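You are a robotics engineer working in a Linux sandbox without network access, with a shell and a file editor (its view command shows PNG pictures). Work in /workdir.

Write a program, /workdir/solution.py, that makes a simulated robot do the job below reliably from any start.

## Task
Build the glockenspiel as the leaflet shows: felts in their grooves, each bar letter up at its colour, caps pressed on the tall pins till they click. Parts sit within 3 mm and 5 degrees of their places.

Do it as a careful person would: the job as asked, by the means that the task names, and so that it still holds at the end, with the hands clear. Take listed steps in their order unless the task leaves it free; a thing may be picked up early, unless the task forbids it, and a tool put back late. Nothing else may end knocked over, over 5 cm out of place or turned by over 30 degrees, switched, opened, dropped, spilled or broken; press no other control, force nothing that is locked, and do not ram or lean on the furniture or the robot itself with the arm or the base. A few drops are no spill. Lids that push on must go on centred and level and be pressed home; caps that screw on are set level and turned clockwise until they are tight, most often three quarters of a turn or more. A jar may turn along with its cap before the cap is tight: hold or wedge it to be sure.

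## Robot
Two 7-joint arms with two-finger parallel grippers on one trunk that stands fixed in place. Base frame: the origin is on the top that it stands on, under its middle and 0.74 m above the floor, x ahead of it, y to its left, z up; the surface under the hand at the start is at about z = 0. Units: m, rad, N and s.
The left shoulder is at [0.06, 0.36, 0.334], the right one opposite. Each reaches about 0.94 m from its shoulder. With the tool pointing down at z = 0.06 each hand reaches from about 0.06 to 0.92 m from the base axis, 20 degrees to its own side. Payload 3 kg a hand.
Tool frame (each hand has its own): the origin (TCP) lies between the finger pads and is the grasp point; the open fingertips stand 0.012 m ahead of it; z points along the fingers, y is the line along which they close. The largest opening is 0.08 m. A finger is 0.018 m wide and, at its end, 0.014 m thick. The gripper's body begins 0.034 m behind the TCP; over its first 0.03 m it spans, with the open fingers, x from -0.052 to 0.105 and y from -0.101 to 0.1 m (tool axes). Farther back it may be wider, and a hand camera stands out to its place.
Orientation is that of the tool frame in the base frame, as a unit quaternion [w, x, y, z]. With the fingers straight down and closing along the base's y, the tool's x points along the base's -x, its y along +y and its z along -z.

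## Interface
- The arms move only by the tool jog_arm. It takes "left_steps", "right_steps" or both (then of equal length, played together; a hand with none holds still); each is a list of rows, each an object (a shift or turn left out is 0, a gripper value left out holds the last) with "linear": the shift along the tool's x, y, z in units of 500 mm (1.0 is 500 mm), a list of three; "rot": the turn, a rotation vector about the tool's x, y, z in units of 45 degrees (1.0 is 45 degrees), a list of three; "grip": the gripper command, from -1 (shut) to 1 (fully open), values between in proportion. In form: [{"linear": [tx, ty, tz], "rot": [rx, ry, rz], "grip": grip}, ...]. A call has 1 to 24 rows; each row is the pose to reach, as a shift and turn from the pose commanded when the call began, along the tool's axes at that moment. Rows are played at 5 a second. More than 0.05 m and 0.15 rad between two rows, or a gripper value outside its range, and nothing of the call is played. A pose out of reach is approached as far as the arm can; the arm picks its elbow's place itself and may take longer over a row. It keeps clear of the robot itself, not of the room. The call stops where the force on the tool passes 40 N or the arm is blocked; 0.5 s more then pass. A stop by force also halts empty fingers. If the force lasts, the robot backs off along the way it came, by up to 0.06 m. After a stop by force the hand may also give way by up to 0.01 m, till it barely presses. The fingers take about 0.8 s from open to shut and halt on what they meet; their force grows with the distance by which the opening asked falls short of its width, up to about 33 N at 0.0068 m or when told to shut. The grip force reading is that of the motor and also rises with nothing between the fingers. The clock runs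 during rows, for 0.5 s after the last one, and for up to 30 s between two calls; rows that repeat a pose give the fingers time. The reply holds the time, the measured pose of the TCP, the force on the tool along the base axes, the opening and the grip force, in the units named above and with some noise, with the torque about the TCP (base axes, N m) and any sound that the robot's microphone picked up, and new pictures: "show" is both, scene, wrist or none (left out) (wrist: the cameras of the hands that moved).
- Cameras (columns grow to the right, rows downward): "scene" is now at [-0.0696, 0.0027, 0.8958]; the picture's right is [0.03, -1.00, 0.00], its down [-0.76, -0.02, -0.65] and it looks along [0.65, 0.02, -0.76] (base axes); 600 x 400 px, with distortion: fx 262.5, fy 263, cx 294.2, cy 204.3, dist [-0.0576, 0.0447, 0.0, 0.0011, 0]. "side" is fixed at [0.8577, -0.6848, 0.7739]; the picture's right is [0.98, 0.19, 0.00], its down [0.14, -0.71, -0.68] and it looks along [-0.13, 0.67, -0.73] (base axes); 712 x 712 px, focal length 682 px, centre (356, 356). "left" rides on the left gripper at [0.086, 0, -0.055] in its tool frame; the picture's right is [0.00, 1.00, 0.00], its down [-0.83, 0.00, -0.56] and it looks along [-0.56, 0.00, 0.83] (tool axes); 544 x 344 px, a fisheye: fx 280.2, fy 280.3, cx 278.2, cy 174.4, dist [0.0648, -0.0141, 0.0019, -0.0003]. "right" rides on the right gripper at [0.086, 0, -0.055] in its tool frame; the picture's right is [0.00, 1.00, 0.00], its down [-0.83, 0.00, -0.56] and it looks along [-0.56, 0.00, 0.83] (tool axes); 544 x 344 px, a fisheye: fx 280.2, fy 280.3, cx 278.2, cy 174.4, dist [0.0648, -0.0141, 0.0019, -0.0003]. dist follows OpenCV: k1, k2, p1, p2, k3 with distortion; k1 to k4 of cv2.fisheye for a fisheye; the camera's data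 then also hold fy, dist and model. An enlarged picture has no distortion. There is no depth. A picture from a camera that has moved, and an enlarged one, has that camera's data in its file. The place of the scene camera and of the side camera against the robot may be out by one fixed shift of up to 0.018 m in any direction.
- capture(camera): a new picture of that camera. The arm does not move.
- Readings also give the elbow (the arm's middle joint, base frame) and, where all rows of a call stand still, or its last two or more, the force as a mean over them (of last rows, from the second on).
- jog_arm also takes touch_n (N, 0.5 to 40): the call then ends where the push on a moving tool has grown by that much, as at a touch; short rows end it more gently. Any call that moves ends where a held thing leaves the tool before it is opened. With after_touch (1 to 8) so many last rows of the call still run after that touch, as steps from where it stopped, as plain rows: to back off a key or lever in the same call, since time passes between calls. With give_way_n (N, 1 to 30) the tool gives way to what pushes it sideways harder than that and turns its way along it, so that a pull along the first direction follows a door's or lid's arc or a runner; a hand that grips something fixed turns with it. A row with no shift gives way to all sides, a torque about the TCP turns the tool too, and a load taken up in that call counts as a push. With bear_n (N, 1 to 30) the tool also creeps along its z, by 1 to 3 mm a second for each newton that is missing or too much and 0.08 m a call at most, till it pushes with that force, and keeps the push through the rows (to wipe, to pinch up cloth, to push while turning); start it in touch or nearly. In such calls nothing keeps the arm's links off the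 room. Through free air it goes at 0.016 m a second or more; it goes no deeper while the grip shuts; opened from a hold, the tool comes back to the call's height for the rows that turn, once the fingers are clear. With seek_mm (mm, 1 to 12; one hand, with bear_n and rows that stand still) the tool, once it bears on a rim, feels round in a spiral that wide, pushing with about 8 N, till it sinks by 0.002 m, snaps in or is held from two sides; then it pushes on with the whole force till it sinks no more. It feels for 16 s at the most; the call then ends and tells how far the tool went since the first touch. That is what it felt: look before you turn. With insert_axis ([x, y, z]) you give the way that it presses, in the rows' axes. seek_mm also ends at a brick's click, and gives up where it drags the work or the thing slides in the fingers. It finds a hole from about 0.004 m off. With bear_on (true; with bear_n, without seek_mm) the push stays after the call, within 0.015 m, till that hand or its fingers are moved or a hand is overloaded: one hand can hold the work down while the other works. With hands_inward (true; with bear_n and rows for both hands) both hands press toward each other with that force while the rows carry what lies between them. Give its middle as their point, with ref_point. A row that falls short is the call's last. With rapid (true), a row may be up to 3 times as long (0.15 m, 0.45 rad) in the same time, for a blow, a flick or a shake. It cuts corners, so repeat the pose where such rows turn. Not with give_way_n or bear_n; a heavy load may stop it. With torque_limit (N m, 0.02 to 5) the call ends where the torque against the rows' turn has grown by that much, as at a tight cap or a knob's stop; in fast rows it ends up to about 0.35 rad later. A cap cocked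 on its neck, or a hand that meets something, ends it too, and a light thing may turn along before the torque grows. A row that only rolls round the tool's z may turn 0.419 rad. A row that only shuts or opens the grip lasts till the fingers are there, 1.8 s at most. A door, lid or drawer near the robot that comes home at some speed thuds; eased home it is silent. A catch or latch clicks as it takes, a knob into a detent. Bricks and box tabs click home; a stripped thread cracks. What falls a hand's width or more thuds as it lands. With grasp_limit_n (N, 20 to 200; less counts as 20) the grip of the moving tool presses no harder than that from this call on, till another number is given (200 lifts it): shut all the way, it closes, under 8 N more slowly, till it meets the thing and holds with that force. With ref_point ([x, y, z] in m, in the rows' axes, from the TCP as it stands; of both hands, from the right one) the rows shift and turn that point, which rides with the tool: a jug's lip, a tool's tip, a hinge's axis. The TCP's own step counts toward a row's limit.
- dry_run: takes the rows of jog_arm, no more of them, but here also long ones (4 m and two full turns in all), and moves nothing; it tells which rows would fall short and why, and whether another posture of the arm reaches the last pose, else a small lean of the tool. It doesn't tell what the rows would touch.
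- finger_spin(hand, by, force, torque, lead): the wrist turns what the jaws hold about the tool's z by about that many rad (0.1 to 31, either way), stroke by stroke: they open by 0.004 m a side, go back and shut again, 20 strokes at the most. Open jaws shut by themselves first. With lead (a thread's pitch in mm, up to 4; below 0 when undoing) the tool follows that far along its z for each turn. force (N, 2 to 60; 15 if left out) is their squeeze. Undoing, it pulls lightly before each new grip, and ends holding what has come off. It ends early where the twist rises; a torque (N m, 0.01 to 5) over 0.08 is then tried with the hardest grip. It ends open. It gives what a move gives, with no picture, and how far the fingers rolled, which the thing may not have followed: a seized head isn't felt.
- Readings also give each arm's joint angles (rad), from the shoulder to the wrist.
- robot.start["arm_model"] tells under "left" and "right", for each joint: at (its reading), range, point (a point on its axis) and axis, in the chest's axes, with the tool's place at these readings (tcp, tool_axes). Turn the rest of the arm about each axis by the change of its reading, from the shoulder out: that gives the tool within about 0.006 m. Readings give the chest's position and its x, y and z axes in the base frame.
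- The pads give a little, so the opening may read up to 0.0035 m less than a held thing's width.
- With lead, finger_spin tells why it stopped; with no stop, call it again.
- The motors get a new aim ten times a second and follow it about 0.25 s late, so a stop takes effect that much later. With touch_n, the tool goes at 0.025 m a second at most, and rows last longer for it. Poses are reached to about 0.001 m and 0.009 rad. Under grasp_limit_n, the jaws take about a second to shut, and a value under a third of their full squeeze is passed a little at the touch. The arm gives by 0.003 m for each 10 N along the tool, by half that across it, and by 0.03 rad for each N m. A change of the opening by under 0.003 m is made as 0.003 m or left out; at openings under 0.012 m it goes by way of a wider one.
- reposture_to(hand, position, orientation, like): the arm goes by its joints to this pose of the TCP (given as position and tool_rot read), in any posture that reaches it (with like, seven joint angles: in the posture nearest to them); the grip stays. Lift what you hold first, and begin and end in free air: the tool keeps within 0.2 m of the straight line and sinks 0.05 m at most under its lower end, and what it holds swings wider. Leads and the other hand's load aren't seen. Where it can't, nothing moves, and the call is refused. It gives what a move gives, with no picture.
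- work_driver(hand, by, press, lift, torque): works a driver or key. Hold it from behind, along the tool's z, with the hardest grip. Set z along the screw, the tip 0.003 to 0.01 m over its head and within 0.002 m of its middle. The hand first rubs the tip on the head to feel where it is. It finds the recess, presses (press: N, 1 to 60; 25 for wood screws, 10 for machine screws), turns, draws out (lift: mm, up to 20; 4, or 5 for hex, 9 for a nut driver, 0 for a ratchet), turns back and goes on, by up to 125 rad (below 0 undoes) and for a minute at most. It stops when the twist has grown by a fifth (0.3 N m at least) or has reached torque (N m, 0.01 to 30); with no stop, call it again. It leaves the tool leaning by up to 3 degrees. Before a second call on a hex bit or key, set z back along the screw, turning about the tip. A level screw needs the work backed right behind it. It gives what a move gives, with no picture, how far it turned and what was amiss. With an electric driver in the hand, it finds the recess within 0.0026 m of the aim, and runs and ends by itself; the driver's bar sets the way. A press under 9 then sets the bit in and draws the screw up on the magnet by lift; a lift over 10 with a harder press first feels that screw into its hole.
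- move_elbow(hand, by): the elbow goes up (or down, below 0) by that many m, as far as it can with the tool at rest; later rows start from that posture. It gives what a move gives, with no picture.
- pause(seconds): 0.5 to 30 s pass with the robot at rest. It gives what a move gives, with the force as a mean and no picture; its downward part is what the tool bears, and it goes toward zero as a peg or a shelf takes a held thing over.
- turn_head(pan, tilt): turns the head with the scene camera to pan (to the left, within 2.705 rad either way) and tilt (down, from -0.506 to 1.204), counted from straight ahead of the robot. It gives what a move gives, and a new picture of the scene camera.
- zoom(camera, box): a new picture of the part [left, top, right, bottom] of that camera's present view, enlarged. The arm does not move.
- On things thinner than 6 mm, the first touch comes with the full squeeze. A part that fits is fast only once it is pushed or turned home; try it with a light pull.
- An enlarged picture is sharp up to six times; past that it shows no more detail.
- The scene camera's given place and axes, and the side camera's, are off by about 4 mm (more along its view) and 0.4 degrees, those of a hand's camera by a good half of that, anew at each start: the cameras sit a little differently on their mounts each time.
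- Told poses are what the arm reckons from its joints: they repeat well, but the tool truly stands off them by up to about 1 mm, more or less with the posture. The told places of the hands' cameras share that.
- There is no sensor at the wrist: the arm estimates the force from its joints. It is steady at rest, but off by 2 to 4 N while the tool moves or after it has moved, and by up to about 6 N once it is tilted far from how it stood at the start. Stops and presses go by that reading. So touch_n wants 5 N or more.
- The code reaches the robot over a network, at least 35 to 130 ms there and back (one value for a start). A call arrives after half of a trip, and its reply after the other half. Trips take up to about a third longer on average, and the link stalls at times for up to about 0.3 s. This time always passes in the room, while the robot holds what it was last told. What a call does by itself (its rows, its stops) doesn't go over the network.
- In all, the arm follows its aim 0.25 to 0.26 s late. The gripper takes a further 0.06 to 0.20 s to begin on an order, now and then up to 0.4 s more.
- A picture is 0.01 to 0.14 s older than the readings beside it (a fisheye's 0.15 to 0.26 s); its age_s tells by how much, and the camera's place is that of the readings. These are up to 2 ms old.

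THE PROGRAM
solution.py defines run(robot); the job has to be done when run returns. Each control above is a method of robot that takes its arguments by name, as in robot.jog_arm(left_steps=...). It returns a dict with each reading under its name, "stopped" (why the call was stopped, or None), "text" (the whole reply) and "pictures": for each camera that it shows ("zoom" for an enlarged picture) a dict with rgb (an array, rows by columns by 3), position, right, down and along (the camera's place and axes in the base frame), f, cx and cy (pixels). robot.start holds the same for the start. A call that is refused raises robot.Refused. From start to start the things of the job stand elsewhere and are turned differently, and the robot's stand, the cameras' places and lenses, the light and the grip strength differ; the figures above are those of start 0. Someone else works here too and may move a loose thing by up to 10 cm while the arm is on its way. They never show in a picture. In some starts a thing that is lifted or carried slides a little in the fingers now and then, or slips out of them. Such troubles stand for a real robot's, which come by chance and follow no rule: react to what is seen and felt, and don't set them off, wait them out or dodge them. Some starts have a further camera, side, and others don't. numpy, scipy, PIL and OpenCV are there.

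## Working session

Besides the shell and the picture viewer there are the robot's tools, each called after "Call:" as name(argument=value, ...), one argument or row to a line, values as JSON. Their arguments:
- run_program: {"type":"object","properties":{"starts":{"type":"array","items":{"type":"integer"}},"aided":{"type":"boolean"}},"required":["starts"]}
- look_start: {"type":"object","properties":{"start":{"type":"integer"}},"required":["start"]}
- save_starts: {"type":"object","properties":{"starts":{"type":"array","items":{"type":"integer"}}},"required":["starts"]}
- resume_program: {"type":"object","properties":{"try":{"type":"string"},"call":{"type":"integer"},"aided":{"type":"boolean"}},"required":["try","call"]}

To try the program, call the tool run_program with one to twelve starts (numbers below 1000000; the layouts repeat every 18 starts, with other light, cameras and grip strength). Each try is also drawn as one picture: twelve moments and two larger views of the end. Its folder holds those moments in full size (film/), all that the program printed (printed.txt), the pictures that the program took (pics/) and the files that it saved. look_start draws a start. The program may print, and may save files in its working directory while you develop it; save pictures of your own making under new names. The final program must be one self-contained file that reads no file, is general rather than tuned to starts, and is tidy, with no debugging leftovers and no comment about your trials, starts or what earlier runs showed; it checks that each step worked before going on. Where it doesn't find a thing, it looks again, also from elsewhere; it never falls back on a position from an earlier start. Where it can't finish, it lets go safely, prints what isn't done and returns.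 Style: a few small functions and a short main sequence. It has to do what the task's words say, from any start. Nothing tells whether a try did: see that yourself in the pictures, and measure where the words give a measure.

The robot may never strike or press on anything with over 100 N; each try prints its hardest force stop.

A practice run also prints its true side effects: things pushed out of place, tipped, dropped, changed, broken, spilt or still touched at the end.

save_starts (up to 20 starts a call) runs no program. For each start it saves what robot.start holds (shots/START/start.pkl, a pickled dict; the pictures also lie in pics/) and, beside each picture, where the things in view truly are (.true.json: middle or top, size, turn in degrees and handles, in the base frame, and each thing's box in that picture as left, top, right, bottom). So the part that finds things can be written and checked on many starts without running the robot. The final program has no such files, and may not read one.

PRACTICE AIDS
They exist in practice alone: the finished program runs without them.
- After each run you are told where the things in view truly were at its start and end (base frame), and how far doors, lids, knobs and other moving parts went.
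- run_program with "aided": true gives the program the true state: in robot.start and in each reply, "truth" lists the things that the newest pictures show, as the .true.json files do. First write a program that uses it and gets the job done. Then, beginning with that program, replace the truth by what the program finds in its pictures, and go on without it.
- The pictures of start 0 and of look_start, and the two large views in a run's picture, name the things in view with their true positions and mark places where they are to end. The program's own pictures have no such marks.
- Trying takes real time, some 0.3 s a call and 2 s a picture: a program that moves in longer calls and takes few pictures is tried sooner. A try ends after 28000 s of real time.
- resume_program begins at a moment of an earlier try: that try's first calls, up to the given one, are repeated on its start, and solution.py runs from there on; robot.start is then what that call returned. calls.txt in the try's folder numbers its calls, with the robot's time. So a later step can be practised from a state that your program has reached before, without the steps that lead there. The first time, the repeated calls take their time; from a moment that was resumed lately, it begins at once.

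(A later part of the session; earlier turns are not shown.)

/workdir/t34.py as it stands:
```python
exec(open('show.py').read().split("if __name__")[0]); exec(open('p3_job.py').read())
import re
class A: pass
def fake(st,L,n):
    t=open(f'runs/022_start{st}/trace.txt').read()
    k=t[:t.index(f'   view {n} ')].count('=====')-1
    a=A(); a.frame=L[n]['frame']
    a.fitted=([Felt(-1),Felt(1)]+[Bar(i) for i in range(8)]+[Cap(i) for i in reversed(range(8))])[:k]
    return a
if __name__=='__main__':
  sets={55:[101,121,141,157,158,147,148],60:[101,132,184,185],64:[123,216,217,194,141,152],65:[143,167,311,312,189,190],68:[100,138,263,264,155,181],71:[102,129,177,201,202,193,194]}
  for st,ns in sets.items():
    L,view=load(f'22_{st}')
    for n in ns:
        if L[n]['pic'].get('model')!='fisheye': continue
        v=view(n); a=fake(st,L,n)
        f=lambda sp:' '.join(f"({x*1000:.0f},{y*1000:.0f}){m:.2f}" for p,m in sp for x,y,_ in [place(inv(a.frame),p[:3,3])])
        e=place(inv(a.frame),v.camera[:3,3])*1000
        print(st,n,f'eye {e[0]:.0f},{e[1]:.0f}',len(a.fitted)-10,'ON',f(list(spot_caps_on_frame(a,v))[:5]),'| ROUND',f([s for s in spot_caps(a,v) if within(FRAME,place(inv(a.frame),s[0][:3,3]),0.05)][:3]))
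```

```bash
cd /workdir && cat p1_base.py
```

```text
"""Builds the glockenspiel: two felts, eight bars from low C upward, then eight caps.

Poses are 4x4 matrices in the base frame. A hand's pose is its tool frame turned so that x is
ahead and z is up when the fingers point down; its camera then sits behind it, on the -x side.
A positive pitch raises the camera. Lengths are in metres, angles in degrees.
"""
import re
from contextlib import suppress
from copy import copy
from itertools import product

import cv2
import numpy as np
from numpy.linalg import inv, norm
from scipy.spatial.transform import Rotation
import pickle, time  #D

# The kit. The frame's origin is the middle of its top; x points from the tall pins to the short
# ones and y from low C to high C. Felts and bars lie along their x, a cap's closed end is its +z.
TABLE_TOP, TRAY_TOP, BAR_TOP = -0.038, -0.026, 0.020
TRAY, TABLE = (-0.112, 0.205, -0.400, 0.400), (-0.22, 0.245, -0.48, 0.48)
RAIL_HEIGHT, RACK_Y, RAIL_Y, BRACKET_HEIGHT = 0.009, 0.29, 0.045, 0.012
FRAME, CORNERS, FREE_PLACE = (-0.0695, 0.0695, -0.164, 0.164), (0.04, 0.09, 0, 0.184), (0.125, 0, TRAY_TOP)
NOTES = ("low C", "D", "E", "F", "G", "A", "B", "high C")
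COLOURS = ((170, 35, 40), (215, 100, 40), (220, 175, 50), (60, 130, 65),
           (60, 140, 135), (55, 75, 150), (115, 65, 145), (230, 115, 150))
WOOD, BLUE, STEEL, RED = (175, 115, 60), (85, 100, 130), (150, 135, 135), (130, 30, 35)
NOTE_Y = (np.arange(8) - 3.5) * 0.036
PIN_X = 0.048 - 0.002 * np.arange(8)
TALL_PIN, SHORT_PIN, PIN_RADIUS, DOT_RADIUS = 0.0325, 0.0254, 0.0019, 0.00765
GROOVE_X, GROOVE_SLANT, GROOVE_WALL = 0.0285, np.degrees(np.arctan(1 / 18)), 0.005
FELT = np.array([0.290, 0.010, 0.014])
BARS = [np.array([0.175 * 2 ** (-step / 24), 0.024, 0.006]) for step in (0, 2, 4, 5, 7, 9, 11, 12)]
STICKER_RADIUS, HOLE_RADIUS = 0.0095, 0.0029
CAP_RADIUS, CAP_HEIGHT, CAP_SEAT = 0.007, 0.017, 0.0325

# The hand, in its own frame.
FLIP = np.diag([-1.0, 1, -1, 1])
FINGERTIP, FINGER_WIDTH, FINGER_THICKNESS, PALM = 0.012, 0.018, 0.014, 0.034
WRIST, WRIST_TURN, REACH, OVERREACH, TRAVEL_HEIGHT = 0.21, 155, 0.775, 0.07, 0.062
CAMERA = np.array([[0, 0.8272, 0.5619, -0.086], [1, 0, 0, 0], [0, 0.5619, -0.8272, 0.055], [0, 0, 0, 1]])
NEAR_BOX, CAP_BOX = (122, 0, 422, 300), (198, 90, 358, 250)


class Stuck(Exception):
    """A step could not be done."""


class Missed(Exception):
    """An attempt went wrong and can be made again."""


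# ---------------------------------------------------------------- geometry

def pose_at(xyz=(0, 0, 0), yaw=0, pitch=0, roll=0):
    pose = np.eye(4)
    pose[:3, :3] = Rotation.from_euler("ZYX", [yaw, pitch, roll], degrees=True).as_matrix()
    pose[:3, 3] = xyz
    return pose


def angles(pose):
    return Rotation.from_matrix(pose[:3, :3]).as_euler("ZYX", degrees=True)


def heading(vector):
    return np.degrees(np.arctan2(vector[1], vector[0]))


def wrap(angle, period=360):
    return (angle + period / 2) % period - period / 2


def raised(pose, height):
    return pose_at((0, 0, height)) @ pose


def nudged(pose, change):
    """The pose after a shift and a rotation vector (rad) along its own axes."""
    step = np.eye(4)
    step[:3, :3] = cv2.Rodrigues(np.array(change[3:], float))[0]
    step[:3, 3] = change[:3]
    return pose @ step


def difference(a, b):
    """Shift and rotation vector (rad) that lead from a to b, along the axes of a."""
    step = inv(a) @ b
    return np.r_[step[:3, 3], Rotation.from_matrix(step[:3, :3]).as_rotvec()]


def place(pose, points):
    return np.asarray(points) @ pose[:3, :3].T + pose[:3, 3]


def within(box, points, margin=0.0):
    return np.all((points[..., :2] > np.array(box[0:4:2]) - margin) & (points[..., :2] < np.array(box[1:4:2]) + margin), -1)


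# ---------------------------------------------------------------- pictures

class View:
    """A picture of a hand's camera, with the camera's and the hand's pose."""

    def __init__(self, picture, mount, opening, frame):
        told = np.eye(4)
        u, _, vt = np.linalg.svd(np.array([picture[k] for k in ("right", "down", "along")]).T)
        told[:3, :3], told[:3, 3] = u @ vt, picture["position"]
        self.hand, self.camera, self.opening, self.frame = told @ inv(CAMERA), told @ mount, opening, frame
        self.focal = np.array([picture["f"], picture.get("fy", picture["f"])])
        self.centre = np.array([picture["cx"], picture["cy"]]) - 0.5
        self.fisheye = picture["dist"] if picture.get("model") == "fisheye" else None
        self.log = np.log(cv2.GaussianBlur(np.float32(picture["rgb"]), (0, 0), 0.7) + 6)

    def project(self, points, camera=None):
        p = place(inv(self.camera if camera is None else camera), points)
        if self.fisheye is None:
            return self.centre + self.focal * p[..., :2] / np.maximum(p[..., 2:], 1e-3)
        radius = norm(p[..., :2], axis=-1, keepdims=True) + 1e-12
        angle = np.arctan2(radius, p[..., 2:])
        bent = angle * np.polyval([*self.fisheye[::-1], 1], angle ** 2)
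        return self.centre + self.focal * p[..., :2] * bent / radius

    def brightness(self):
        """The same view in the grey of its brightest channel, in which black stands out from any colour."""
        grey = copy(self)
        grey.log = np.dstack([cv2.GaussianBlur(self.log.max(axis=-1), (0, 0), 0.7)] * 3)
        return grey

    def sample(self, pixels):
        return cv2.remap(self.log, np.float32(pixels), None, cv2.INTER_LINEAR, borderMode=cv2.BORDER_REPLICATE)

    def sees(self, points, margin=2):
        """Which points are in the picture and not behind the fingers or the gripper's body."""
        pixels = self.project(points)
        seen = np.all((pixels > margin) & (pixels < np.array(self.log.shape[1::-1]) - margin - 1), axis=-1)
        eye, p = CAMERA[:3, 3], place(inv(self.hand), points)
        for x in (-FINGER_WIDTH / 2, 0, FINGER_WIDTH / 2):
            share = (x - eye[0]) / np.maximum(p[..., :1] - eye[0], 1e-6)
            _, y, z = np.moveaxis(eye + share * (p - eye), -1, 0)
            out = np.abs(y) - self.opening / 2
            finger = (z > -FINGERTIP - 0.001) & (out > -0.002) & (out < 0.018 + 0.5 * np.maximum(z, 0))
            seen &= ~((share[..., 0] < 1) & (finger | (z > 0.022)))
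        return seen

    def behind_frame(self, points):
        if self.frame is None:
            return np.zeros(len(points), bool)
        eye, p = (place(inv(self.frame), at) for at in (self.camera[:3, 3], points))
        return (p[:, 2] < -0.004) & within(FRAME, eye + (p - eye) * eye[2] / np.maximum(eye[2] - p[:, 2:], 1e-6), 0.001)

    def from_above(self, middle, size, pixel):
        """The plane of a pose as a map of log colours (rows along x), and where that map is valid."""
        x, y = (np.arange(-(s / 2 // pixel), s / 2 // pixel + 1) * pixel for s in size)
        points = place(middle, np.stack(np.broadcast_arrays(x[:, None], y, 0), -1))
        return self.sample(self.project(points)), self.sees(points), points


# ---------------------------------------------------------------- outlines and their fit
# An outline is a table with a row for each point on an edge: the point, the edge's direction
# (anticlockwise round the thing, as seen) and the log colour of the inside less that of the
# outside, or zeros where that is unknown.

def edge_rows(points, directions, contrast):
    contrast = np.array(contrast, float) / (norm(contrast) or 1)
    return np.hstack(np.broadcast_arrays(points, directions, contrast[None]))


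def line(a, b, count, contrast=(0, 0, 0)):
    a, b = np.array(a, float), np.array(b, float)
    return edge_rows(a + (np.arange(count)[:, None] + 0.5) / count * (b - a), (b - a) / norm(b - a), contrast)


def circle(middle, radius, count, contrast=(0, 0, 0)):
    turn = np.arange(count) * 2 * np.pi / count
    out = np.stack([np.cos(turn), np.sin(turn), 0 * turn], 1)
    return edge_rows(middle + radius * out, np.cross([0, 0, 1], out), contrast)


def hue_step(inside, outside):
    step = np.log(np.array(inside, float) / outside)
    return step - step.mean()


def silhouette(corners, eye, spacing, contrast):
    """The outline of the convex body with these corners as it is seen from the eye."""
    ahead = -eye / norm(eye)
    right = np.cross(ahead, [0.01, 1, 0.02] if abs(ahead[1]) < 0.9 else [1, 0, 0])
    rays = corners - eye
    flat = rays @ np.array([right, np.cross(right, ahead)]).T / np.maximum(rays @ ahead, 1e-3)[:, None]
    hull = corners[cv2.convexHull(np.float32(flat), returnPoints=False)[:, 0]]
    return np.vstack([line(a, b, max(1, round(norm(b - a) / spacing)), contrast)
                      for a, b in zip(hull, np.roll(hull, -1, 0))])


def top_outline(size, eye, spacing, contrast):
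    """The edges of a box's top behind which the eye sees the background."""
    corners = np.array([(1, -1, 1), (1, 1, 1), (-1, 1, 1), (-1, -1, 1)]) * size / 2
    rows = [line(a, b, max(6, round(norm(b - a) / spacing)), contrast)
            for a, b in zip(corners, np.roll(corners, -1, 0)) if np.cross(b - a, eye - a)[2] > 0]
    return np.vstack(rows)


def frame_outline(eye, covered=0):
    """The dots that no bar covers yet, the tips of the pins and the edges of the wood."""
    rows = [circle((0, NOTE_Y[i], 0), DOT_RADIUS, 24, hue_step(COLOURS[i], WOOD)) for i in range(covered, 8)]
    for x, y in zip(PIN_X, NOTE_Y):
        rows += [circle((-x, y, TALL_PIN), 0.001, 6), circle((x, y, SHORT_PIN), 0.001, 6)]
    _, x, _, y = FRAME
    corners = np.array([(x, -y, 0), (x, y, 0), (-x, y, 0), (-x, -y, 0)])
    for a, b in zip(corners, np.roll(corners, -1, 0)):
        if np.cross(b - a, eye - a)[2] > 0:
            rows.append(line(0.8 * a + 0.2 * b, 0.2 * a + 0.8 * b, 16, hue_step(WOOD, BLUE)))
    return np.vstack(rows)


def felt_outline(eye):
    """A felt's edges are rounded, so from the side its top looks lower than it is."""
    return top_outline(FELT - (0.001, 0.0003, 0.0044), eye, 0.004, (1, -1, 0))


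def held_felt_outline(eye):
    """From above it looks narrower instead."""
    return top_outline(FELT - (0.001, 0.0021, 0.0006), eye, 0.004, (1, -1, 0))


def strip_outline(size, eye, contrast):
    """The outline of a strip that may lie on any side, less a face that is seen too slantwise to show its colour."""
    corners = np.array(list(product((-1, 1), repeat=3)))
    facing = corners[:, 1:] * (eye[1:] - np.sign(eye[1:]) * size[1:] / 2) / norm(eye[1:])
    return silhouette(corners[facing.max(axis=1) > 0.3] * size / 2, eye, 0.005, contrast)


def fallen_felt_outline(eye):
    return strip_outline(FELT - 0.0005, eye, (1, -1, 0))


def bar_outline(note, fallen=False):
    """The holes and the edges of the face that is turned to the eye, and the sticker if it is on that face."""
    size = BARS[note]
    sticker = circle((0, 0, size[2] / 2), STICKER_RADIUS, 24, hue_step(COLOURS[note], STEEL))
    holes = np.vstack([circle((side * PIN_X[note], 0, size[2] / 2), HOLE_RADIUS, 16) for side in (-1, 1)])

    def outline(eye):
        turn = np.array([1, 1, 1] if eye[2] > 0 else [1, -1, -1])
        eye = eye * turn
        rows = [strip_outline(size, eye, (0, 0, 0)) if fallen else top_outline(size, eye, 0.005, (0, 0, 0))]
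        if eye[2] > 0.25 * norm(eye):
            rows += [holes, sticker] if turn[2] > 0 else [holes]
        return np.vstack(rows) * np.r_[turn, turn, 1, 1, 1]

    return outline


def cap_outline(eye):
    rings = ((0.0068, -0.0083), (0.0068, 0.0057), (0.0046, 0.0083))
    corners = np.vstack([circle((0, 0, z), radius, 32)[:, :3] for radius, z in rings])
    return silhouette(corners, eye, 0.0012, (-1, -1, -1))


def find_edges(view, outline, pose, reach):
    """Looks across each visible point of the outline, up to reach (m) away, for the best edge."""
    rows = outline(place(inv(pose), view.camera[:3, 3]))
    points = place(pose, rows[:, :3])
    rows = rows[view.sees(points) & ~view.behind_frame(points)]
    if len(rows) == 0:
        return np.zeros((0, 3)), np.zeros((0, 2)), np.zeros((0, 2)), np.zeros(0), np.zeros(0)
    points = place(pose, rows[:, :3])
    pixels = view.project(points)
    along = view.project(place(pose, rows[:, :3] + 1e-4 * rows[:, 3:6])) - pixels
    along /= norm(along, axis=1, keepdims=True) + 1e-12
    outward = along[:, ::-1] * (-1, 1)
    scale = view.focal[0] / norm(points - view.camera[:3, 3], axis=1)
    span = max(2.0, reach * np.median(scale))
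    offsets = np.arange(-np.ceil(span) - 1, np.ceil(span) + 1.1, 0.5)
    probes = pixels[:, None] + offsets[:, None] * outward[:, None]
    profile = sum(view.sample(probes + k * along[:, None]) for k in (-1.5, 0, 1.5)) / 3
    steps = profile[:, :-2] - profile[:, 2:]
    known = rows[:, 6:].any(axis=1, keepdims=True)
    strength = np.where(known, np.einsum("nkc,nc->nk", steps, rows[:, 6:]), norm(steps, axis=2))
    best = (strength * (1 - 0.5 * (offsets[1:-1] / offsets[-1]) ** 2))[:, 1:-1].argmax(axis=1) + 1
    before, peak, after = (strength[np.arange(len(rows)), best + k] for k in (-1, 0, 1))
    shift = offsets[best + 1] + 0.5 * np.clip(0.5 * (before - after) / np.minimum(before - 2 * peak + after, -1e-6), -1, 1)
    return rows[:, :3], pixels + shift[:, None] * outward, outward, np.clip(peak / 0.08, 0, 1), scale


def fit(views, outline, pose, spread, reaches, mount_spread=(0,) * 6):
    """Fits a pose, and if asked the camera's mount, to the edges in the views.

    spread is how far each of the pose's six values may be off (m, degrees). Returns the pose,
    the share of the outline that lies on edges, and the change of the mount.
    """
    spread = np.r_[spread, mount_spread] * np.tile([1, 1, 1, np.pi / 180, np.pi / 180, np.pi / 180], 2)
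    free, change = np.flatnonzero(spread), np.zeros(12)
    cameras = [view.camera for view in views]

    def misses(change):
        return np.concatenate([
            np.sum((view.project(place(nudged(pose, change[:6]), points), nudged(camera, change[6:])) - pixels) * outward, 1) / scale
            for view, camera, (points, pixels, outward, _, scale) in zip(views, cameras, edges)])

    for reach in reaches:
        edges = [find_edges(view, outline, nudged(pose, change[:6]), reach) for view in views]
        trust = np.concatenate([found[3] for found in edges])
        if len(trust) < 10:
            return pose, 0.0, np.zeros(6)
        noise = max(reach / 4, 0.00015)
        for _ in range(3):
            miss = misses(change)
            slope = np.stack([misses(change + 1e-6 * np.eye(12)[k]) - miss for k in free], 1) / 1e-6 * spread[free]
            weight = trust / (noise ** 2 + miss ** 2) / 4
            change[free] -= spread[free] * np.linalg.solve(
                slope.T @ (slope * weight[:, None]) + np.eye(len(free)),
                slope.T @ (weight * miss) + change[free] / spread[free])
        for view, camera in zip(views, cameras):
            view.camera = nudged(camera, change[6:])
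    scale = np.concatenate([found[4] for found in edges])
    tolerance = np.maximum(0.0002, 0.7 / scale)
    return nudged(pose, change[:6]), np.mean(trust * np.exp(-0.5 * (misses(change) / tolerance) ** 2)), change[6:]


# ---------------------------------------------------------------- the arms

class Arm:
    """One arm with its camera. Its poses are in the coordinates that this camera sees."""

    def __init__(self, robot, name):
        self.robot, self.name, self.side = robot, name, 1 if name == "left" else -1
        self.shoulder = np.array([0.06, 0.36 * self.side, 0.334])
        self.reading, self.bias, self.mount = robot.start, np.zeros(3), np.eye(4)
        self.frame, self.other, self.parked = None, None, False
        self.load, self.way_back, self.free_place, self.heard_click = 0, None, pose_at(FREE_PLACE, 90), False
        self.fitted, self.failed_grasps = [], []

    @property
    def pose(self):
        w, *xyz = self.reading[self.name + "_tool_rot"]
        tool = pose_at(self.reading[self.name + "_position"] + self.bias)
        tool[:3, :3] = Rotation.from_quat([*xyz, w]).as_matrix()
        return tool @ FLIP

    @property
    def opening(self):
        return self.reading[self.name + "_width"]

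    def overreach(self, pose):
        """How far a place lies past the middle of the frame, on the other arm's side."""
        return max(0, -self.side * place(inv(self.frame), pose[:3, 3])[1])

    def failures_near(self, pose):
        return sum(norm((pose - failed)[:2, 3]) < 0.015 for failed in self.failed_grasps)

    def failures(self, hand):
        """How often this arm has tried about this grasp in vain."""
        return sum(norm((hand - failed)[:2, 3]) < 0.012 and abs(hand[:3, 1] @ failed[:3, 1]) > 0.9 for failed in self.failed_grasps)

    def play(self, path, opening=None, **options):
        """Runs through the poses of a path. False if the motion was stopped on the way."""
        start = self.pose
        for first in range(0, len(path), 20):
            rows = []
            for pose in path[first:first + 20]:
                step = difference(start @ FLIP, pose @ FLIP)
                rows.append({"linear": list(step[:3] / 0.5), "rot": list(step[3:] / (np.pi / 4))})
                if opening is not None:
                    rows[-1]["grip"] = float(np.clip(opening / 0.04 - 1, -1, 1))
            self.reading = self.robot.jog_arm(**{self.name + "_steps": rows}, **options)
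            trace(self, path, opening, options)  #D
            self.heard_click |= bool(re.search(r"heard.*(snap|click)", self.reading["text"]))
            if self.load and abs(self.opening - self.load) > 0.003:
                self.load = self.opening if self.opening > 0.002 else 0
                raise Missed("it has shifted in the fingers" if self.load else "it has slipped out of the fingers")
            if self.reading["stopped"]:
                return False
            start = pose
        return True

    def middle_yaw(self, pose):
        """The yaw in the middle of the wrist's range at this place."""
        return heading(pose[:3, 3] - self.shoulder) - 45 * self.side

    def coordinates(self, pose):
        """Position, yaw within the wrist's range, and the tilt about the base's x and y that follows it."""
        axis = np.cross((0, 0, 1), pose[:3, 2])
        tilt = axis * np.arctan2(norm(axis), pose[2, 2]) / (norm(axis) or 1)
        yaw, middle = heading(Rotation.from_rotvec(-tilt).apply(pose[:3, 0])), self.middle_yaw(pose)
        return np.r_[pose[:3, 3], middle + wrap(yaw - middle), np.degrees(tilt[:2])]

    def can_turn_to(self, pose):
        return abs(wrap(angles(pose)[0] - self.middle_yaw(pose))) < WRIST_TURN

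    def leaned(self, pose):
        """The pose, leaning toward the shoulder as far as it takes to reach it."""
        toward = heading(self.shoulder - pose[:3, 3])
        for lean in range(0, 31, 2):
            turn = pose_at(pose[:3, 3], toward)
            result = turn @ pose_at(pitch=lean) @ inv(turn) @ pose
            if norm(place(result, (0, 0, WRIST)) - self.shoulder) < REACH:
                break
        return result

    def go(self, *goals, opening=None, step=0.04, rest=0, **options):
        """Moves in straight lines through the goals and stays at the last for some rows."""
        path = [self.pose]
        for goal in goals:
            a, b = self.coordinates(path[-1]), self.coordinates(goal)
            count = int(max(norm(b[:3] - a[:3]) / step, np.abs(b[3:] - a[3:]).sum() / 8)) + 1
            path += [nudged(pose_at(c[:3]), (0, 0, 0, *np.radians(c[4:]), 0)) @ pose_at(yaw=c[3])
                     for c in np.linspace(a, b, count + 1)[1:]]
        return self.play(path[1:] + path[-1:] * rest, opening, **options)

    def travel(self, goal, opening=None, rest=3, height=TRAVEL_HEIGHT):
        """Goes up, across at a height over the frame and slowly down to the goal, with the other arm out of the way."""
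        self.other.park()
        self.parked = False
        height += -TABLE_TOP if self.frame is None else self.frame[2, 3]
        up, over = (raised(pose, max(0, height - pose[2, 3])) for pose in (self.pose, goal))
        risen = self.pose[2, 3] > height - 0.005 or self.go(up, step=0.025)
        self.raise_elbow()
        down = np.linspace(over, goal, int((over - goal)[2, 3] / 0.012) + 2)
        if not (risen and self.go(over, *down, opening=opening, rest=rest)):
            raise Missed(f"the {self.name} arm was stopped on its way")

    def park(self):
        if not self.parked:
            self.go(raised(self.pose, max(0, 0.16 - self.pose[2, 3])), pose_at((0.5, 0.52 * self.side, 0.3)))
            self.parked = True

    def elbow_swing(self):
        """How far the elbow has swung from straight above the arm, inward if positive."""
        along = place(self.pose, (0, 0, WRIST)) - self.shoulder
        left = np.cross((0, 0, 1), along)
        up, elbow = np.cross(along / norm(along), left), self.reading[self.name + "_elbow"] - self.shoulder
        return -self.side * heading((elbow @ up, elbow @ left))

    def raise_elbow(self):
        """Keeps the elbow from drifting down, where the leaflet's stand is."""
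        for _ in range(3):
            if not -45 < self.elbow_swing() < 20:
                with suppress(self.robot.Refused):
                    self.reading = self.robot.move_elbow(hand=self.name, by=0.2)
                    trace(self, [self.pose], None, 'elbow')  #D

    def unwind(self):
        """Turns the shoulder back if it has wound round into its mirrored posture. The hand has to be high up."""
        position, orientation, joints = (self.reading[f"{self.name}_{key}"] for key in ("position", "tool_rot", "joint angles"))
        if abs(joints[0]) > 1.8:
            like = [wrap(joints[0] + np.pi, 2 * np.pi), -joints[1], wrap(joints[2] + np.pi, 2 * np.pi), *joints[3:]]
            say('  unwinding', joints)  #D
            with suppress(self.robot.Refused):
                self.reading = self.robot.reposture_to(hand=self.name, position=position, orientation=orientation, like=like)
                trace(self, [self.pose], None, 'unwind')  #D

    def grip(self, opening):
        self.load = 0
        self.play([self.pose] * 2, opening)

    def squeeze(self, narrowest, widest):
        """Shuts the fingers on something that should be of this width."""
        opening = self.opening
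        self.grip(0)
        width = self.opening
        if not narrowest - 0.004 < width < widest + 0.0005:
            self.grip(opening)
            raise Missed(f"the fingers shut to {width * 1000:.0f} mm")
        self.load = width

    def look(self, box=None):
        """Takes a picture, enlarged if a box is given. The arm has to be at rest."""
        self.raise_elbow()
        if box is None:
            picture = self.robot.capture(camera=self.name)["pictures"][self.name]
        else:
            picture = self.robot.zoom(camera=self.name, box=[float(v) for v in box])["pictures"]["zoom"]
        view = View(picture, self.mount, self.opening, self.frame)
        self.bias = view.hand[:3, 3] - self.reading[self.name + "_position"]
        keep(self, view, picture)  #D
        return view
```

```bash
cd /workdir && cat p2_find.py
```

```text
# ---------------------------------------------------------------- spotting things in a wide view

def chroma(log):
    return np.float32(log - log.mean(axis=-1, keepdims=True))


def grid(size, pixel):
    ticks = np.arange(-(size / 2 // pixel), size / 2 // pixel + 1) * pixel
    return np.meshgrid(ticks, ticks, indexing="ij")


def best_matches(image, model, yaws, points, count):
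    """Where a model, turned by any of the yaws, correlates best with a map: (pose, score) pairs."""
    middle = ((len(model) - 1) / 2,) * 2
    image, model = np.float32(np.atleast_3d(image)), np.float32(np.atleast_3d(model))
    scores = np.array([
        sum(cv2.filter2D(image[..., k], -1, cv2.warpAffine(model[..., k], turn, model.shape[:2]), borderType=0)
            for k in range(model.shape[2]))
        for turn in (cv2.getRotationMatrix2D(middle, float(yaw), 1) for yaw in yaws)])
    best = scores.max(axis=0)
    peaks = np.argwhere(best == cv2.dilate(best, np.ones((9, 9))))
    peaks = peaks[np.argsort(-best[tuple(peaks.T)])[:count]]
    return [(pose_at(points[r, c], yaws[scores[:, r, c].argmax()]), best[r, c]) for r, c in peaks]


def contrast_model(inside, outside):
    return inside / inside.sum() - outside / outside.sum()


def spot_frame(view):
    """The frame's rough pose: the best match of its wood, its dots and the blue round it."""
    log, seen, points = view.from_above(pose_at((0.6, 0, -TABLE_TOP)), (0.7, 0.9), 0.002)
    x, y = grid(0.42, 0.002)
    model = np.zeros(x.shape + (3,)) + BLUE
    model[within(FRAME, np.dstack([x, y]))] = WOOD
    for colour, at in zip(COLOURS, NOTE_Y):
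        model[np.hypot(x, y - at) < DOT_RADIUS] = colour
    inside = within(FRAME, np.dstack([x, y]), 0.025)
    model, image = chroma(np.log(model)), chroma(log)
    model = (model - model[inside].mean(axis=0)) * inside[..., None]
    image = (image - image[seen].mean(axis=0)) * seen[..., None]
    return best_matches(image, model, range(-60, 61, 3), points, 1)[0][0]


def work_map(view, frame, height, pixel, margin=-0.004):
    """The table round the frame from above, at a height over the tray, and where it is seen."""
    log, seen, points = view.from_above(frame @ pose_at((0, 0, TRAY_TOP + height)), (0.56, 1.04), pixel)
    eye, rays = place(inv(frame), view.camera[:3, 3]), place(inv(frame), points)
    on_table = eye + (rays - eye) * (eye[2] - TABLE_TOP) / (eye[2] - rays[..., 2:])
    return log, seen & within(TABLE, on_table, margin), points


def fixtures():
    """The tray, its rails and brackets, and the frame with its grooves and pins, as (pose, size) of their tops."""
    tops = [((np.mean(TRAY[:2]), 0, TRAY_TOP), np.diff(TRAY)[::2], 0), ((0, 0, 0), np.diff(FRAME)[::2], 0)]
    for a, b in product((-1, 1), repeat=2):
        tops.append(((0.008, a * RACK_Y + b * RAIL_Y, TRAY_TOP + RAIL_HEIGHT), (0.21, 0.008), 0))
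        tops.append(((a * 0.0615, b * 0.156, TRAY_TOP + BRACKET_HEIGHT), (0.035, 0.035), 0))
    for side, height in ((-1, TALL_PIN), (1, SHORT_PIN)):
        tops.append(((side * GROOVE_X, 0, GROOVE_WALL + 0.0015), (0.017, 0.298), side * GROOVE_SLANT))
        tops += [((side * x, y, height), (0.006, 0.006), 0) for x, y in zip(PIN_X, NOTE_Y)]
    return [(pose_at(middle, yaw), np.r_[size, 0]) for middle, size, yaw in tops]


FIXTURES = fixtures()


def ground(arm, points, loose=()):
    """The height of what stands under the points: the table, a fixture, a fitted part or one of the loose ones."""
    local = place(inv(arm.frame), points)
    heights = np.full(local.shape[:-1], TABLE_TOP)
    for pose, size in (*FIXTURES, *((part.seat, part.size) for part in arm.fitted), *loose):
        x, y, _ = np.moveaxis(np.abs((local - pose[:3, 3]) @ pose[:3, :3]) - size / 2, -1, 0)
        heights = np.where((x < 0.001) & (y < 0.001), np.maximum(heights, pose[2, 3] + size[2] / 2), heights)
    return arm.frame[2, 3] + heights


def along_ray(view, pose, height):
    """The pose, slid along the camera's line of sight to a height."""
    ray = pose[:3, 3] - view.camera[:3, 3]
    return pose_at(ray * (height - pose[2, 3]) / ray[2]) @ pose


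def onto_frame(view, frame, pose, rise):
    """The pose as it would be at this rise over the frame if it is seen against the frame."""
    lifted = along_ray(view, pose, frame[2, 3] + rise)
    return lifted if within(FRAME, place(inv(frame), lifted[:3, 3])) else pose


def spot_felts(view, frame):
    """Poses of long red strips, each with how clearly it shows."""
    log, seen, points = work_map(view, frame, FELT[2] / 2, 0.002)
    redness = np.clip(log @ (1, -2, 1), 0.1, 0.6) * seen
    x, y = np.abs(grid(0.34, 0.002))
    inside = (x < FELT[0] / 2) & (y < FELT[1] / 2)
    model = contrast_model(inside, (x < FELT[0] / 2 + 0.02) & (y < 0.018) & ~inside)
    for pose, match in best_matches(redness, model, np.arange(0, 180, 2), points, 12):
        if match > 0.25:
            pose, score, _ = fit([view], felt_outline, onto_frame(view, frame, pose, FELT[2] / 2),
                                 (0.01, 0.005, 0.001, 0, 0, 2), (0.015, 0.01, 0.005, 0.003, 0.002))
            mark([view], 'felt', pose, score); say('  match', float(match))  #D
            if score > 0.35:
                yield pose, score


def spot_bars(view, frame, note):
    """Poses of grey strips that may be this note's bar, either side up, each with how well it fits."""
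    log, seen, points = work_map(view, frame, RAIL_HEIGHT + BARS[note][2] / 2, 0.002)
    greyness = np.clip(1.8 - np.abs(log @ (1, 0, -1) - 0.11) / 0.15, 0, 1) * seen
    x, y = np.abs(grid(0.22, 0.002))
    inside = (x < BARS[note][0] / 2) & (y < BARS[note][1] / 2)
    around = (x < BARS[note][0] / 2 + 0.02) & (y < BARS[note][1] / 2 + 0.008) & ~inside
    model = contrast_model(inside & (np.hypot(x, y) > STICKER_RADIUS), around)
    starts = [pose @ pose_at(roll=roll) for pose, match in best_matches(greyness, model, np.arange(0, 180, 5), points, 20)
              for roll in (0, 180) if match > 0.15]
    return fit_bars(view, frame, note, starts)


def spot_stickers(view, frame, note):
    """The same from the sticker's hue, for a bar that lies on other grey things."""
    log, seen, points = work_map(view, frame, RAIL_HEIGHT + BARS[note][2] / 2, 0.002)
    hue = hue_step(COLOURS[note], STEEL)
    alike = np.clip(1 - norm(chroma(log - np.log(STEEL)) - hue, axis=-1) / norm(hue), 0, 1) * seen
    radius = np.hypot(*grid(0.04, 0.002))
    model = contrast_model(radius < STICKER_RADIUS, (radius > 0.012) & (radius < 0.018))
    return fit_bars(view, frame, note, [pose @ pose_at(yaw=yaw) for pose, _ in best_matches(alike, model, [0], points, 6)
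                                        for yaw in range(0, 180, 10)])


def fit_bars(view, frame, note, starts):
    found = []
    for start in starts:
        bar, score, _ = fit([view], bar_outline(note), onto_frame(view, frame, start, BAR_TOP),
                            (0.01, 0.004, 0.004, 0, 0, 3), (0.01, 0.006, 0.003, 0.002))
        score *= face_match(view, bar, note)
        if score > 0.2:
            mark([view], f'bar{note}', bar, score)  #D
            found.append((bar, score))
    return found


def face_match(view, bar, note):
    """From 0 to 1: how well the middle of a bar shows the hue of a note's sticker, or none if it is the underside."""
    side = np.sign(place(inv(bar), view.camera[:3, 3])[2])
    log, _, _ = view.from_above(bar @ pose_at((0, 0, side * BARS[note][2] / 2)), (0.04, 0.04), 0.001)
    x, y = grid(0.04, 0.001)
    radius = np.hypot(x, y)
    step = chroma(log[radius < 0.008].mean(axis=0) - log[(radius > 0.012) & (abs(y) < 0.008)].mean(axis=0))
    hue = hue_step(COLOURS[note], STEEL)
    if side < 0:
        return 0.8 * np.clip(1.5 - norm(step) / 0.08, 0, 1)
    return max(0, step @ hue / norm(hue) / max(norm(step), 0.08))


def fit_fallen(views, wide, guess, part):
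    """The pose and score of a strip that may lean and lie on any side, from its rough pose in a wide view."""
    def fitted(start, reaches):
        pose, score, _ = fit(views, part.fallen_outline, start, (0.006, 0.005, 0.005, 15, 4, 3), reaches)
        return pose, score

    def best(fits, count):
        return sorted(fits, key=lambda pair: -pair[1])[:count]

    ends = [[along_ray(wide, guess @ pose_at((side * part.size[0] / 2, 0, 0)), guess[2, 3] + rise)[:3, 3]
             for rise in np.arange(-0.036, 0.05, 0.012)] for side in (-1, 1)]
    starts = [pose_at((a + b) / 2, heading(b - a), np.degrees(np.arcsin((a - b)[2] / norm(a - b))), roll)
              for a, b in product(*ends) if abs(a[2] - b[2]) < 0.35 * part.size[0] for roll in (0, 50, -50)]
    rough = best([fitted(start, (0.006, 0.004, 0.002)) for start in starts], 6)
    return best([fitted(pose @ pose_at(roll=roll), (0.004, 0.003, 0.002, 0.001))
                 for pose, _ in rough for roll in range(0, part.symmetry, 45)], 48)


def darkness(light, valid=True, most=np.inf):
    """How much darker than all round it each place of a 1 mm map is. Strips and shadows don't count."""
    light = cv2.GaussianBlur(np.where(valid, light, light.max()), (0, 0), 1)
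    x, y = grid(0.046, 0.001)
    strokes = [np.uint8((np.abs(x * np.sin(turn) - y * np.cos(turn)) < 0.0007) & (np.hypot(x, y) < 0.0225))
               for turn in np.arange(8) * np.pi / 8]
    around = np.min([cv2.morphologyEx(light, cv2.MORPH_CLOSE, stroke) for stroke in strokes], axis=0)
    return cv2.GaussianBlur(np.minimum(around - light, most), (0, 0), 3.5)


def clear_of_caps(arm, view, points):
    """Which points are not in line with a fitted cap."""
    eye = view.camera[:3, 3]
    rays = (points - eye) / norm(points - eye, axis=-1, keepdims=True)
    return np.all([norm(np.cross(rays, place(arm.frame @ part.seat, (0, 0, z)) - eye), axis=-1) > 0.0085
                   for part in arm.fitted if isinstance(part, Cap) for z in (-0.006, 0, 0.006)], axis=0)


def spot_caps(arm, view):
    """Places of small dark things round the frame, each with how clearly it shows."""
    log, seen, points = work_map(view, arm.frame, CAP_RADIUS / 2, 0.001, margin=0.02)
    light = log.max(axis=-1)
    dim = np.percentile(light[seen], 75) - cv2.GaussianBlur(light, (0, 0), 2.5) - 0.45
    for pose, match in best_matches(np.minimum(darkness(light), dim) * seen, np.ones((1, 1)), [0], points, 50):
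        local = place(inv(arm.frame), pose[:3, 3])
        in_sight = clear_of_caps(arm, view, pose[:3, 3]) and not view.behind_frame(pose[None, :3, 3])[0]
        if match > 0.3 and in_sight and within(TABLE, local, 0.01) and not within(FRAME, local):
            mark([view], 'cap', pose, match) if match > 0.5 else 0  #D
            yield pose, match * 0.4 ** within(CORNERS, np.abs(local))


def spot_caps_on_frame(arm, view):
    """The same on the frame. The warm colours of the gaps count as light, and the bars' ends often mirror the hand."""
    log, seen, points = view.from_above(raised(arm.frame, BAR_TOP + 0.004), (0.2, 0.37), 0.001)
    local, light, warmth = place(inv(arm.frame), points), log.max(axis=-1), log[..., 0] - log[..., 2]
    light += 3 * np.clip(warmth - np.median(warmth[light >= np.percentile(light, 85)]) - 0.1, 0, 0.4)
    plain = np.hypot(local[..., :1], local[..., 1:2] - NOTE_Y).min(axis=-1) > STICKER_RADIUS + 0.001
    dark = darkness(light, seen & plain & clear_of_caps(arm, view, points), 1) * 0.6 ** (np.abs(local[..., 0]) > 0.052)
    for pose, match in best_matches(dark, np.ones((1, 1)), [0], points, 8):
        if match > 0.35 and within(FRAME, place(inv(arm.frame), pose[:3, 3])):
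            mark([view], 'cap', pose, match)  #D
            yield pose, match


def pinpoint(arm, views, guess):
    """The point near the guess that is a dark spot in all the views and at a cap's height over the ground."""
    best = []
    for level, spread in ((TABLE_TOP, 7), (TRAY_TOP, 7), (0, 7), (BAR_TOP - 0.002, 13)):
        level += arm.frame[2, 3]
        maps = [view.from_above(pose_at((*guess[:2, 3], level + 0.0075)), (0.09, 0.09), 0.001) for view in views]
        points = maps[0][2]
        rests = cv2.dilate(np.uint8(np.abs(level - ground(arm, points)) < 0.003), np.ones((spread, spread)))
        dark = np.min([darkness(log.max(axis=-1), clear_of_caps(arm, view, points), 0.6) * seen
                       for view, (log, seen, _) in zip(views, maps)], axis=0)
        dark = dark * rests - 8 * norm(points - guess[:3, 3], axis=-1)
        best.append((dark.max(), points.reshape(-1, 3)[dark.argmax()]))
    say('  pinpoint', round(max(b[0] for b in best), 2))  #D
    return max(best, key=lambda pair: pair[0])[1]


def lies(cap):
    return abs(cap[2, 2]) < 0.7


def fit_cap(views, point, level):
    """The pose and score of the cap near a point. On level ground, only its height tells which end of a standing one is up."""
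    def fitted(start, reaches):
        spread = (0.0005, 0.004, 0.004, 20, 2, 0) if lies(start) else (0.004, 0.004, 0.002, 2, 2, 0)
        cap = fit(views, cap_outline, start, spread if level else (0.004, 0.004, 0.004, 20, 20, 0), reaches)[0]
        score = np.mean([fit([view], cap_outline, cap, (0.0004,) * 3 + (2, 2, 0), reaches[-2:])[1] for view in views])
        return cap, score - (level and not lies(cap)) * 100 * max(0, abs(cap[2, 3] - point[2] - 0.0006) - 0.0006)

    axes = [(0, 0), *product(range(0, 180, 45), [90] if level else [45, 90, 135])]
    fits = [fitted(pose_at(point + (x, y, 0), yaw, pitch), (0.004, 0.003, 0.002, 0.001, 0.0005))
            for x, y in ((0, 0), (0.005, 0), (-0.005, 0), (0, 0.005), (0, -0.005)) for yaw, pitch in axes]
    fits += [fitted(cap @ pose_at(roll=180), (0.002, 0.002, 0.001, 0.0005)) for cap, _ in fits]
    cap, score = max(fits, key=lambda pair: pair[1])
    say('  axis', round(heading(cap[:3, 2])), round(cap[2, 2], 2), 'next', round(max([0] + [s for p, s in fits if p[:3, 2] @ cap[:3, 2] < 0.7]), 2))  #D
    return cap, score


def clutter(views, frame, middle):
    """The points round a pose and off the frame, a little above the pose, near which all the views show sharp edges."""
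    busy = True
    for view in views:
        log, seen, points = view.from_above(raised(middle, 0.005), (0.08, 0.08), 0.0005)
        sharp = norm(np.dstack(np.gradient(cv2.GaussianBlur(log, (0, 0), 1.2), axis=(0, 1))), axis=2) > 0.17
        busy &= (cv2.dilate(np.uint8(sharp), np.ones((9, 9))) > 0) | ~seen
    beside, local = norm(points - middle[:3, 3], axis=-1) > 0.013, place(inv(frame), points)
    return points[busy & beside & within(TABLE, local, -0.006) & ~within(FRAME, local, 0.01)]
```

```bash
cd /workdir && ls -d *run* runs/* 2>/dev/null | tail -15; cat build.py; cat tr.py; cat t35.py | head -60
```

```text
runs/021_start82
runs/021_start83
runs/022_start55
runs/022_start60
runs/022_start64
runs/022_start65
runs/022_start68
runs/022_start71
runs/023_start68
runs/024_start55
runs/024_start60
runs/024_start64
runs/024_start65
runs/024_start68
runs/024_start71
import sys,re
final=len(sys.argv)>1 and sys.argv[1]=='final'
last=sys.argv[1] if len(sys.argv)>1 and not final else None
parts=['p1_base.py']+([] if final else ['dbg.py'])+['p2_find.py','p3_job.py']+([last] if last else [])
import os
s=''.join(open(p).read() for p in parts if os.path.exists(p))
if final:
    s=''.join(l for l in s.splitlines(True) if not l.rstrip().endswith('#D'))
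else:
    s+='''

_run = run
def run(robot):
    try:
        _run(robot)
    finally:
        dump()
'''
open('solution.py','w').write(s); compile(s,'solution.py','exec'); print(len(s.splitlines()),'lines')
# usage: tr.py RUN_START [part substring] : trace without plain moves and wide-view candidates
import sys,glob,re
r,_,st=sys.argv[1].partition('_')
t=open(glob.glob(f'runs/{int(r):03d}_start{st}/trace.txt')[0]).read().split('===== ')
prev=''
moves='-m' in sys.argv
want=[a for a in sys.argv[2:] if a!='-m']
for sec in t:
    if want and not any(sec.split('\n')[0].endswith(w) for w in want): continue
    for l in sec.split('\n'):
        if l.startswith('   view') or l.startswith('  match') or re.match(r' fit cap \[\d+\].*0.00 0.00 0.00\)',l) or re.match(r' fit bar\d \[\d+\].* 0\.[0-2]\d$',l): continue
        if l.startswith('  plan') and prev.startswith('  plan') or l.startswith(('  off seat','  scores')) and not moves: continue
        prev=l
        if l.startswith('   .'):
            l=re.sub(r'( / )?(hardest press of base|stops so far)[^/]*','',l); l=re.sub(r'!! *$','',l)
            if '!!' not in l and not moves: continue
            l=re.sub(r'; the commanded pose.*','',l); l=l.replace('the force on the tool changed by as much as was asked','TOUCH').replace(' (left hand)','').replace(' (right hand)','').replace('it sank and bears again, or is held from two sides','SANK').replace('the left tool went since the first touch','went').replace('the right tool went since the first touch','went')
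            l=re.sub(r'err \[(\S+ \S+ \S+) \|[^\]]*\]',r'e[\1]',l)
        print(l[:260])
exec(open('t34.py').read().split("if __name__")[0].replace('"if __name__"','"if __name__"') if 0 else '')
exec(open('show.py').read().split("if __"+"name__")[0]); exec(open('p3_job.py').read())
class A: pass
def fake(st,L,n):
    t=open(f'runs/022_start{st}/trace.txt').read()
    k=t[:t.index(f'   view {n} ')].count('=====')-1
    a=A(); a.frame=L[n]['frame']
    a.fitted=([Felt(-1),Felt(1)]+[Bar(i) for i in range(8)]+[Cap(i) for i in reversed(range(8))])[:k]
    return a
```

```bash
cd /workdir && grep -n "=====\|frame shift\|fit frame\|cap off\|snap" runs/024_start65/trace.txt | cut -c1-170 | awk 'NR<=75'
```

```text
4: fit frame [0] (597.1 58.9 38.0 | -0.22 0.00 0.00) 0.50
16: fit frame [1, 2, 3, 4, 5] (596.8 60.3 38.2 | 0.04 0.00 0.00) 0.63
21: fit frame [6] (595.3 60.1 38.0 | -0.23 0.00 0.00) 0.64
33: fit frame [7, 8, 9, 10, 11] (594.0 59.8 38.2 | 0.03 0.00 0.00) 0.63
35:===== the near felt
72:===== the far felt
112:===== bar low C
274:===== bar D
407:===== bar E
500:===== bar F
554:===== bar G
681:===== bar A
826:===== bar B
935:===== bar high C
1061:===== the cap of high C
1192:   . 576.8 l (562.5 185.8 78.8 | -0.11 0.00 0.11) err [-0.56 -0.02 -3.61 | -0.11 -0.69 0.00] w 0.0129 E [0.25, 0.29, 0.59] J [0.3, 0.4, -0.0, 2.3, 0.0, 0.5, 0.3] F [
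1198: fit frame [71] (596.4 60.1 38.2 | 0.18 0.00 0.00) 0.47
1199:  frame shift [-0.37 -0.20 0.00 | 0.00 0.00 0.13]
1205:  cap off [-0.5 -0.3 -0.5]
1206:===== the cap of B
1347:   . 766.7 l (560.1 149.7 79.4 | 0.11 -0.23 -0.00) err [-0.77 -0.24 -7.51 | -0.35 -1.26 0.00] w 0.0129 E [0.26, 0.3, 0.59] J [0.2, 0.4, 0.2, 2.2, -0.2, 0.5, 0.5] F [
1353: fit frame [92] (596.2 60.3 38.2 | -0.02 0.00 0.00) 0.36
1354:  frame shift [-0.57 -0.08 0.00 | 0.00 0.00 -0.06]
1360:  cap off [-0.5 -0.5 -0.9]
1361:===== the cap of A
1449:   . 880.4 l (559.1 113.7 79.3 | 0.00 0.69 0.23) err [-0.86 -0.28 -8.02 | 0.34 -0.34 0.00] w 0.0129 E [0.27, 0.31, 0.58] J [0.1, 0.5, 0.3, 2.2, -0.3, 0.5, 0.7] F [0.
1458:  cap off [-0.3 -0.6 -0.5]
1459:===== the cap of G
1598:   . 1071 l (556.3 78.1 79.8 | 0.11 -0.34 -0.11) err [-1.28 0.40 -7.70 | -0.12 -0.46 -0.00] w 0.0129 E [0.27, 0.28, 0.58] J [0.3, 0.5, 0.2, 2.1, -0.2, 0.5, 0.7] F [0
1604: fit frame [129] (596.2 60.4 38.2 | 0.30 0.00 0.00) 0.33
1605:  frame shift [-0.52 0.06 0.00 | 0.00 0.00 0.25]
1611:  cap off [-0.5 -0.3 -0.7]
1612:===== the cap of F
1740: fit frame [147] (593.2 59.0 38.2 | -0.12 0.00 0.00) 0.33
1741:  frame shift [-0.77 -0.73 0.00 | 0.00 0.00 -0.15]
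1827:   . 1360 r (552.7 42.6 78.7 | -0.23 0.69 -0.46) err [1.13 1.31 -4.29 | -0.46 0.11 0.34] w 0.0129 E [0.27, -0.22, 0.54] J [0.5, 0.6, 0.2, 1.9, -0.1, 0.7, 0.8] F [2.4
1836:  cap off [ 1.3  1.3 -0.9]
1845:  cap off [ 1.4  1.4 -0.9]
1854:  cap off [ 1.2  1.3 -0.6]
1855:===== the cap of E
1970:  cap off [1.2 1.3 0.3]
1972:   . 1542 r (550.9 7.0 91.3 | 0.00 0.00 -0.11) err [0.65 0.58 24.73 | -0.11 0.00 0.00] w 0 E [0.27, -0.25, 0.56] J [0.4, 0.6, 0.2, 2.0, -0.2, 0.6, 0.8] F [0.3, 2.3, 
1976: fit frame [181] (593.4 58.5 38.2 | -0.44 0.00 0.00) 0.31
1977:  frame shift [0.24 -0.49 0.00 | 0.00 0.00 -0.33]
1983:  cap off [ 2.   1.6 -1.4]
1992:  cap off [ 1.8  1.7 -1.1]
2001:  cap off [ 1.7  1.7 -1.1]
2010:  cap off [ 2.1  1.7 -1.3]
2019:  cap off [ 1.9  1.6 -0.9]
2028:  cap off [ 1.9  1.8 -0.7]
2037:  cap off [ 1.9  1.8 -1. ]
2043: fit frame [196] (594.0 57.9 38.2 | -0.42 0.00 0.00) 0.24
2044:  frame shift [0.59 -0.59 0.00 | 0.00 0.00 0.03]
2050:  cap off [ 2.1  1.8 -1. ]
2059:  cap off [ 2.   1.8 -1.1]
2068:  cap off [ 1.8  1.9 -0.8]
2077:  cap off [ 2.2  2.  -1.1]
2086:  cap off [ 2.   1.8 -0.9]
2095:  cap off [ 2.1  1.8 -1.1]
2104:  cap off [ 1.9  1.8 -0.6]
```

```bash
cd /workdir && for d in runs/020_* runs/021_* runs/024_*; do echo -n "$d: "; grep "cap off" $d/trace.txt | sed 's/.*\[//; s/\]//' | awk '{r=sqrt($1*$1+$2*$2); printf "%.1f ", r}' | cut -c1-120; echo; done
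```

```text
runs/020_start54: 0.6 0.6 0.7 0.4 0.6 0.5 0.4 0.6 

runs/020_start57: 
runs/020_start60: 0.2 0.6 0.4 0.6 0.6 0.8 0.6 0.7 

runs/020_start61: 0.5 0.1 0.2 0.0 0.3 0.7 0.8 0.9 

runs/020_start62: 0.6 0.4 0.3 0.8 0.5 0.4 0.8 0.3 0.5 

runs/020_start63: 0.8 0.7 0.8 1.0 0.5 0.4 0.6 0.6 

runs/020_start64: 0.6 0.6 0.7 0.4 0.9 0.8 0.9 0.1 

runs/020_start65: 0.3 0.3 0.3 0.4 0.7 0.7 0.4 0.6 

runs/020_start66: 0.7 0.6 0.4 0.1 0.7 0.7 0.5 0.7 

runs/020_start67: 0.7 0.3 0.5 0.7 0.8 0.4 0.5 0.3 

runs/020_start69: 0.1 0.4 0.4 0.7 0.6 0.7 0.5 0.6 

runs/020_start70: 0.5 0.6 1.0 0.9 0.8 0.7 1.0 0.9 

runs/021_start55: 0.8 0.4 0.6 0.1 0.5 0.5 0.8 0.7 

runs/021_start56: 0.1 0.6 0.6 0.6 0.5 0.6 0.4 0.6 

runs/021_start57: 0.3 0.2 0.4 0.4 0.4 1.0 0.9 0.7 

runs/021_start58: 0.8 0.5 0.3 0.7 0.8 0.6 0.6 0.6 

runs/021_start59: 0.7 0.8 0.3 0.5 0.3 0.7 0.3 0.2 

runs/021_start68: 0.4 0.4 0.2 0.1 0.4 0.4 0.4 0.6 0.6 1.0 1.1 1.1 1.1 1.1 1.2 1.2 1.5 1.6 1.2 

runs/021_start71: 0.5 0.5 0.6 0.5 0.5 0.4 0.7 0.7 

runs/021_start72: 0.6 0.5 0.3 0.3 0.2 0.8 0.7 0.9 

runs/021_start75: 0.9 0.4 0.4 0.6 0.5 0.7 0.5 0.3 

runs/021_start79: 0.6 0.8 0.8 0.5 0.5 0.7 0.6 1.0 

runs/021_start82: 0.4 0.8 0.4 0.5 0.1 0.5 0.5 0.4 

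runs/021_start83: 0.7 0.7 0.6 0.5 0.5 0.6 0.8 1.0 

runs/024_start55: 0.4 0.4 0.4 0.8 1.4 1.3 1.7 0.7 1.3 

runs/024_start60: 0.5 0.4 0.4 0.5 0.2 0.1 0.2 0.4 0.1 0.3 0.6 

runs/024_start64: 0.6 0.5 0.7 0.6 0.7 0.8 1.1 0.9 0.9 1.0 

runs/024_start65: 0.6 0.7 0.7 0.6 1.8 2.0 1.8 1.8 2.6 2.5 2.4 2.7 2.5 2.6 2.6 2.8 2.7 2.6 3.0 2.7 2.8 2.6 

runs/024_start68: 0.8 0.6 0.6 0.5 0.8 0.8 

runs/024_start71: 0.8 0.3 0.3 0.6 0.4 0.4 0.5 0.4 
```

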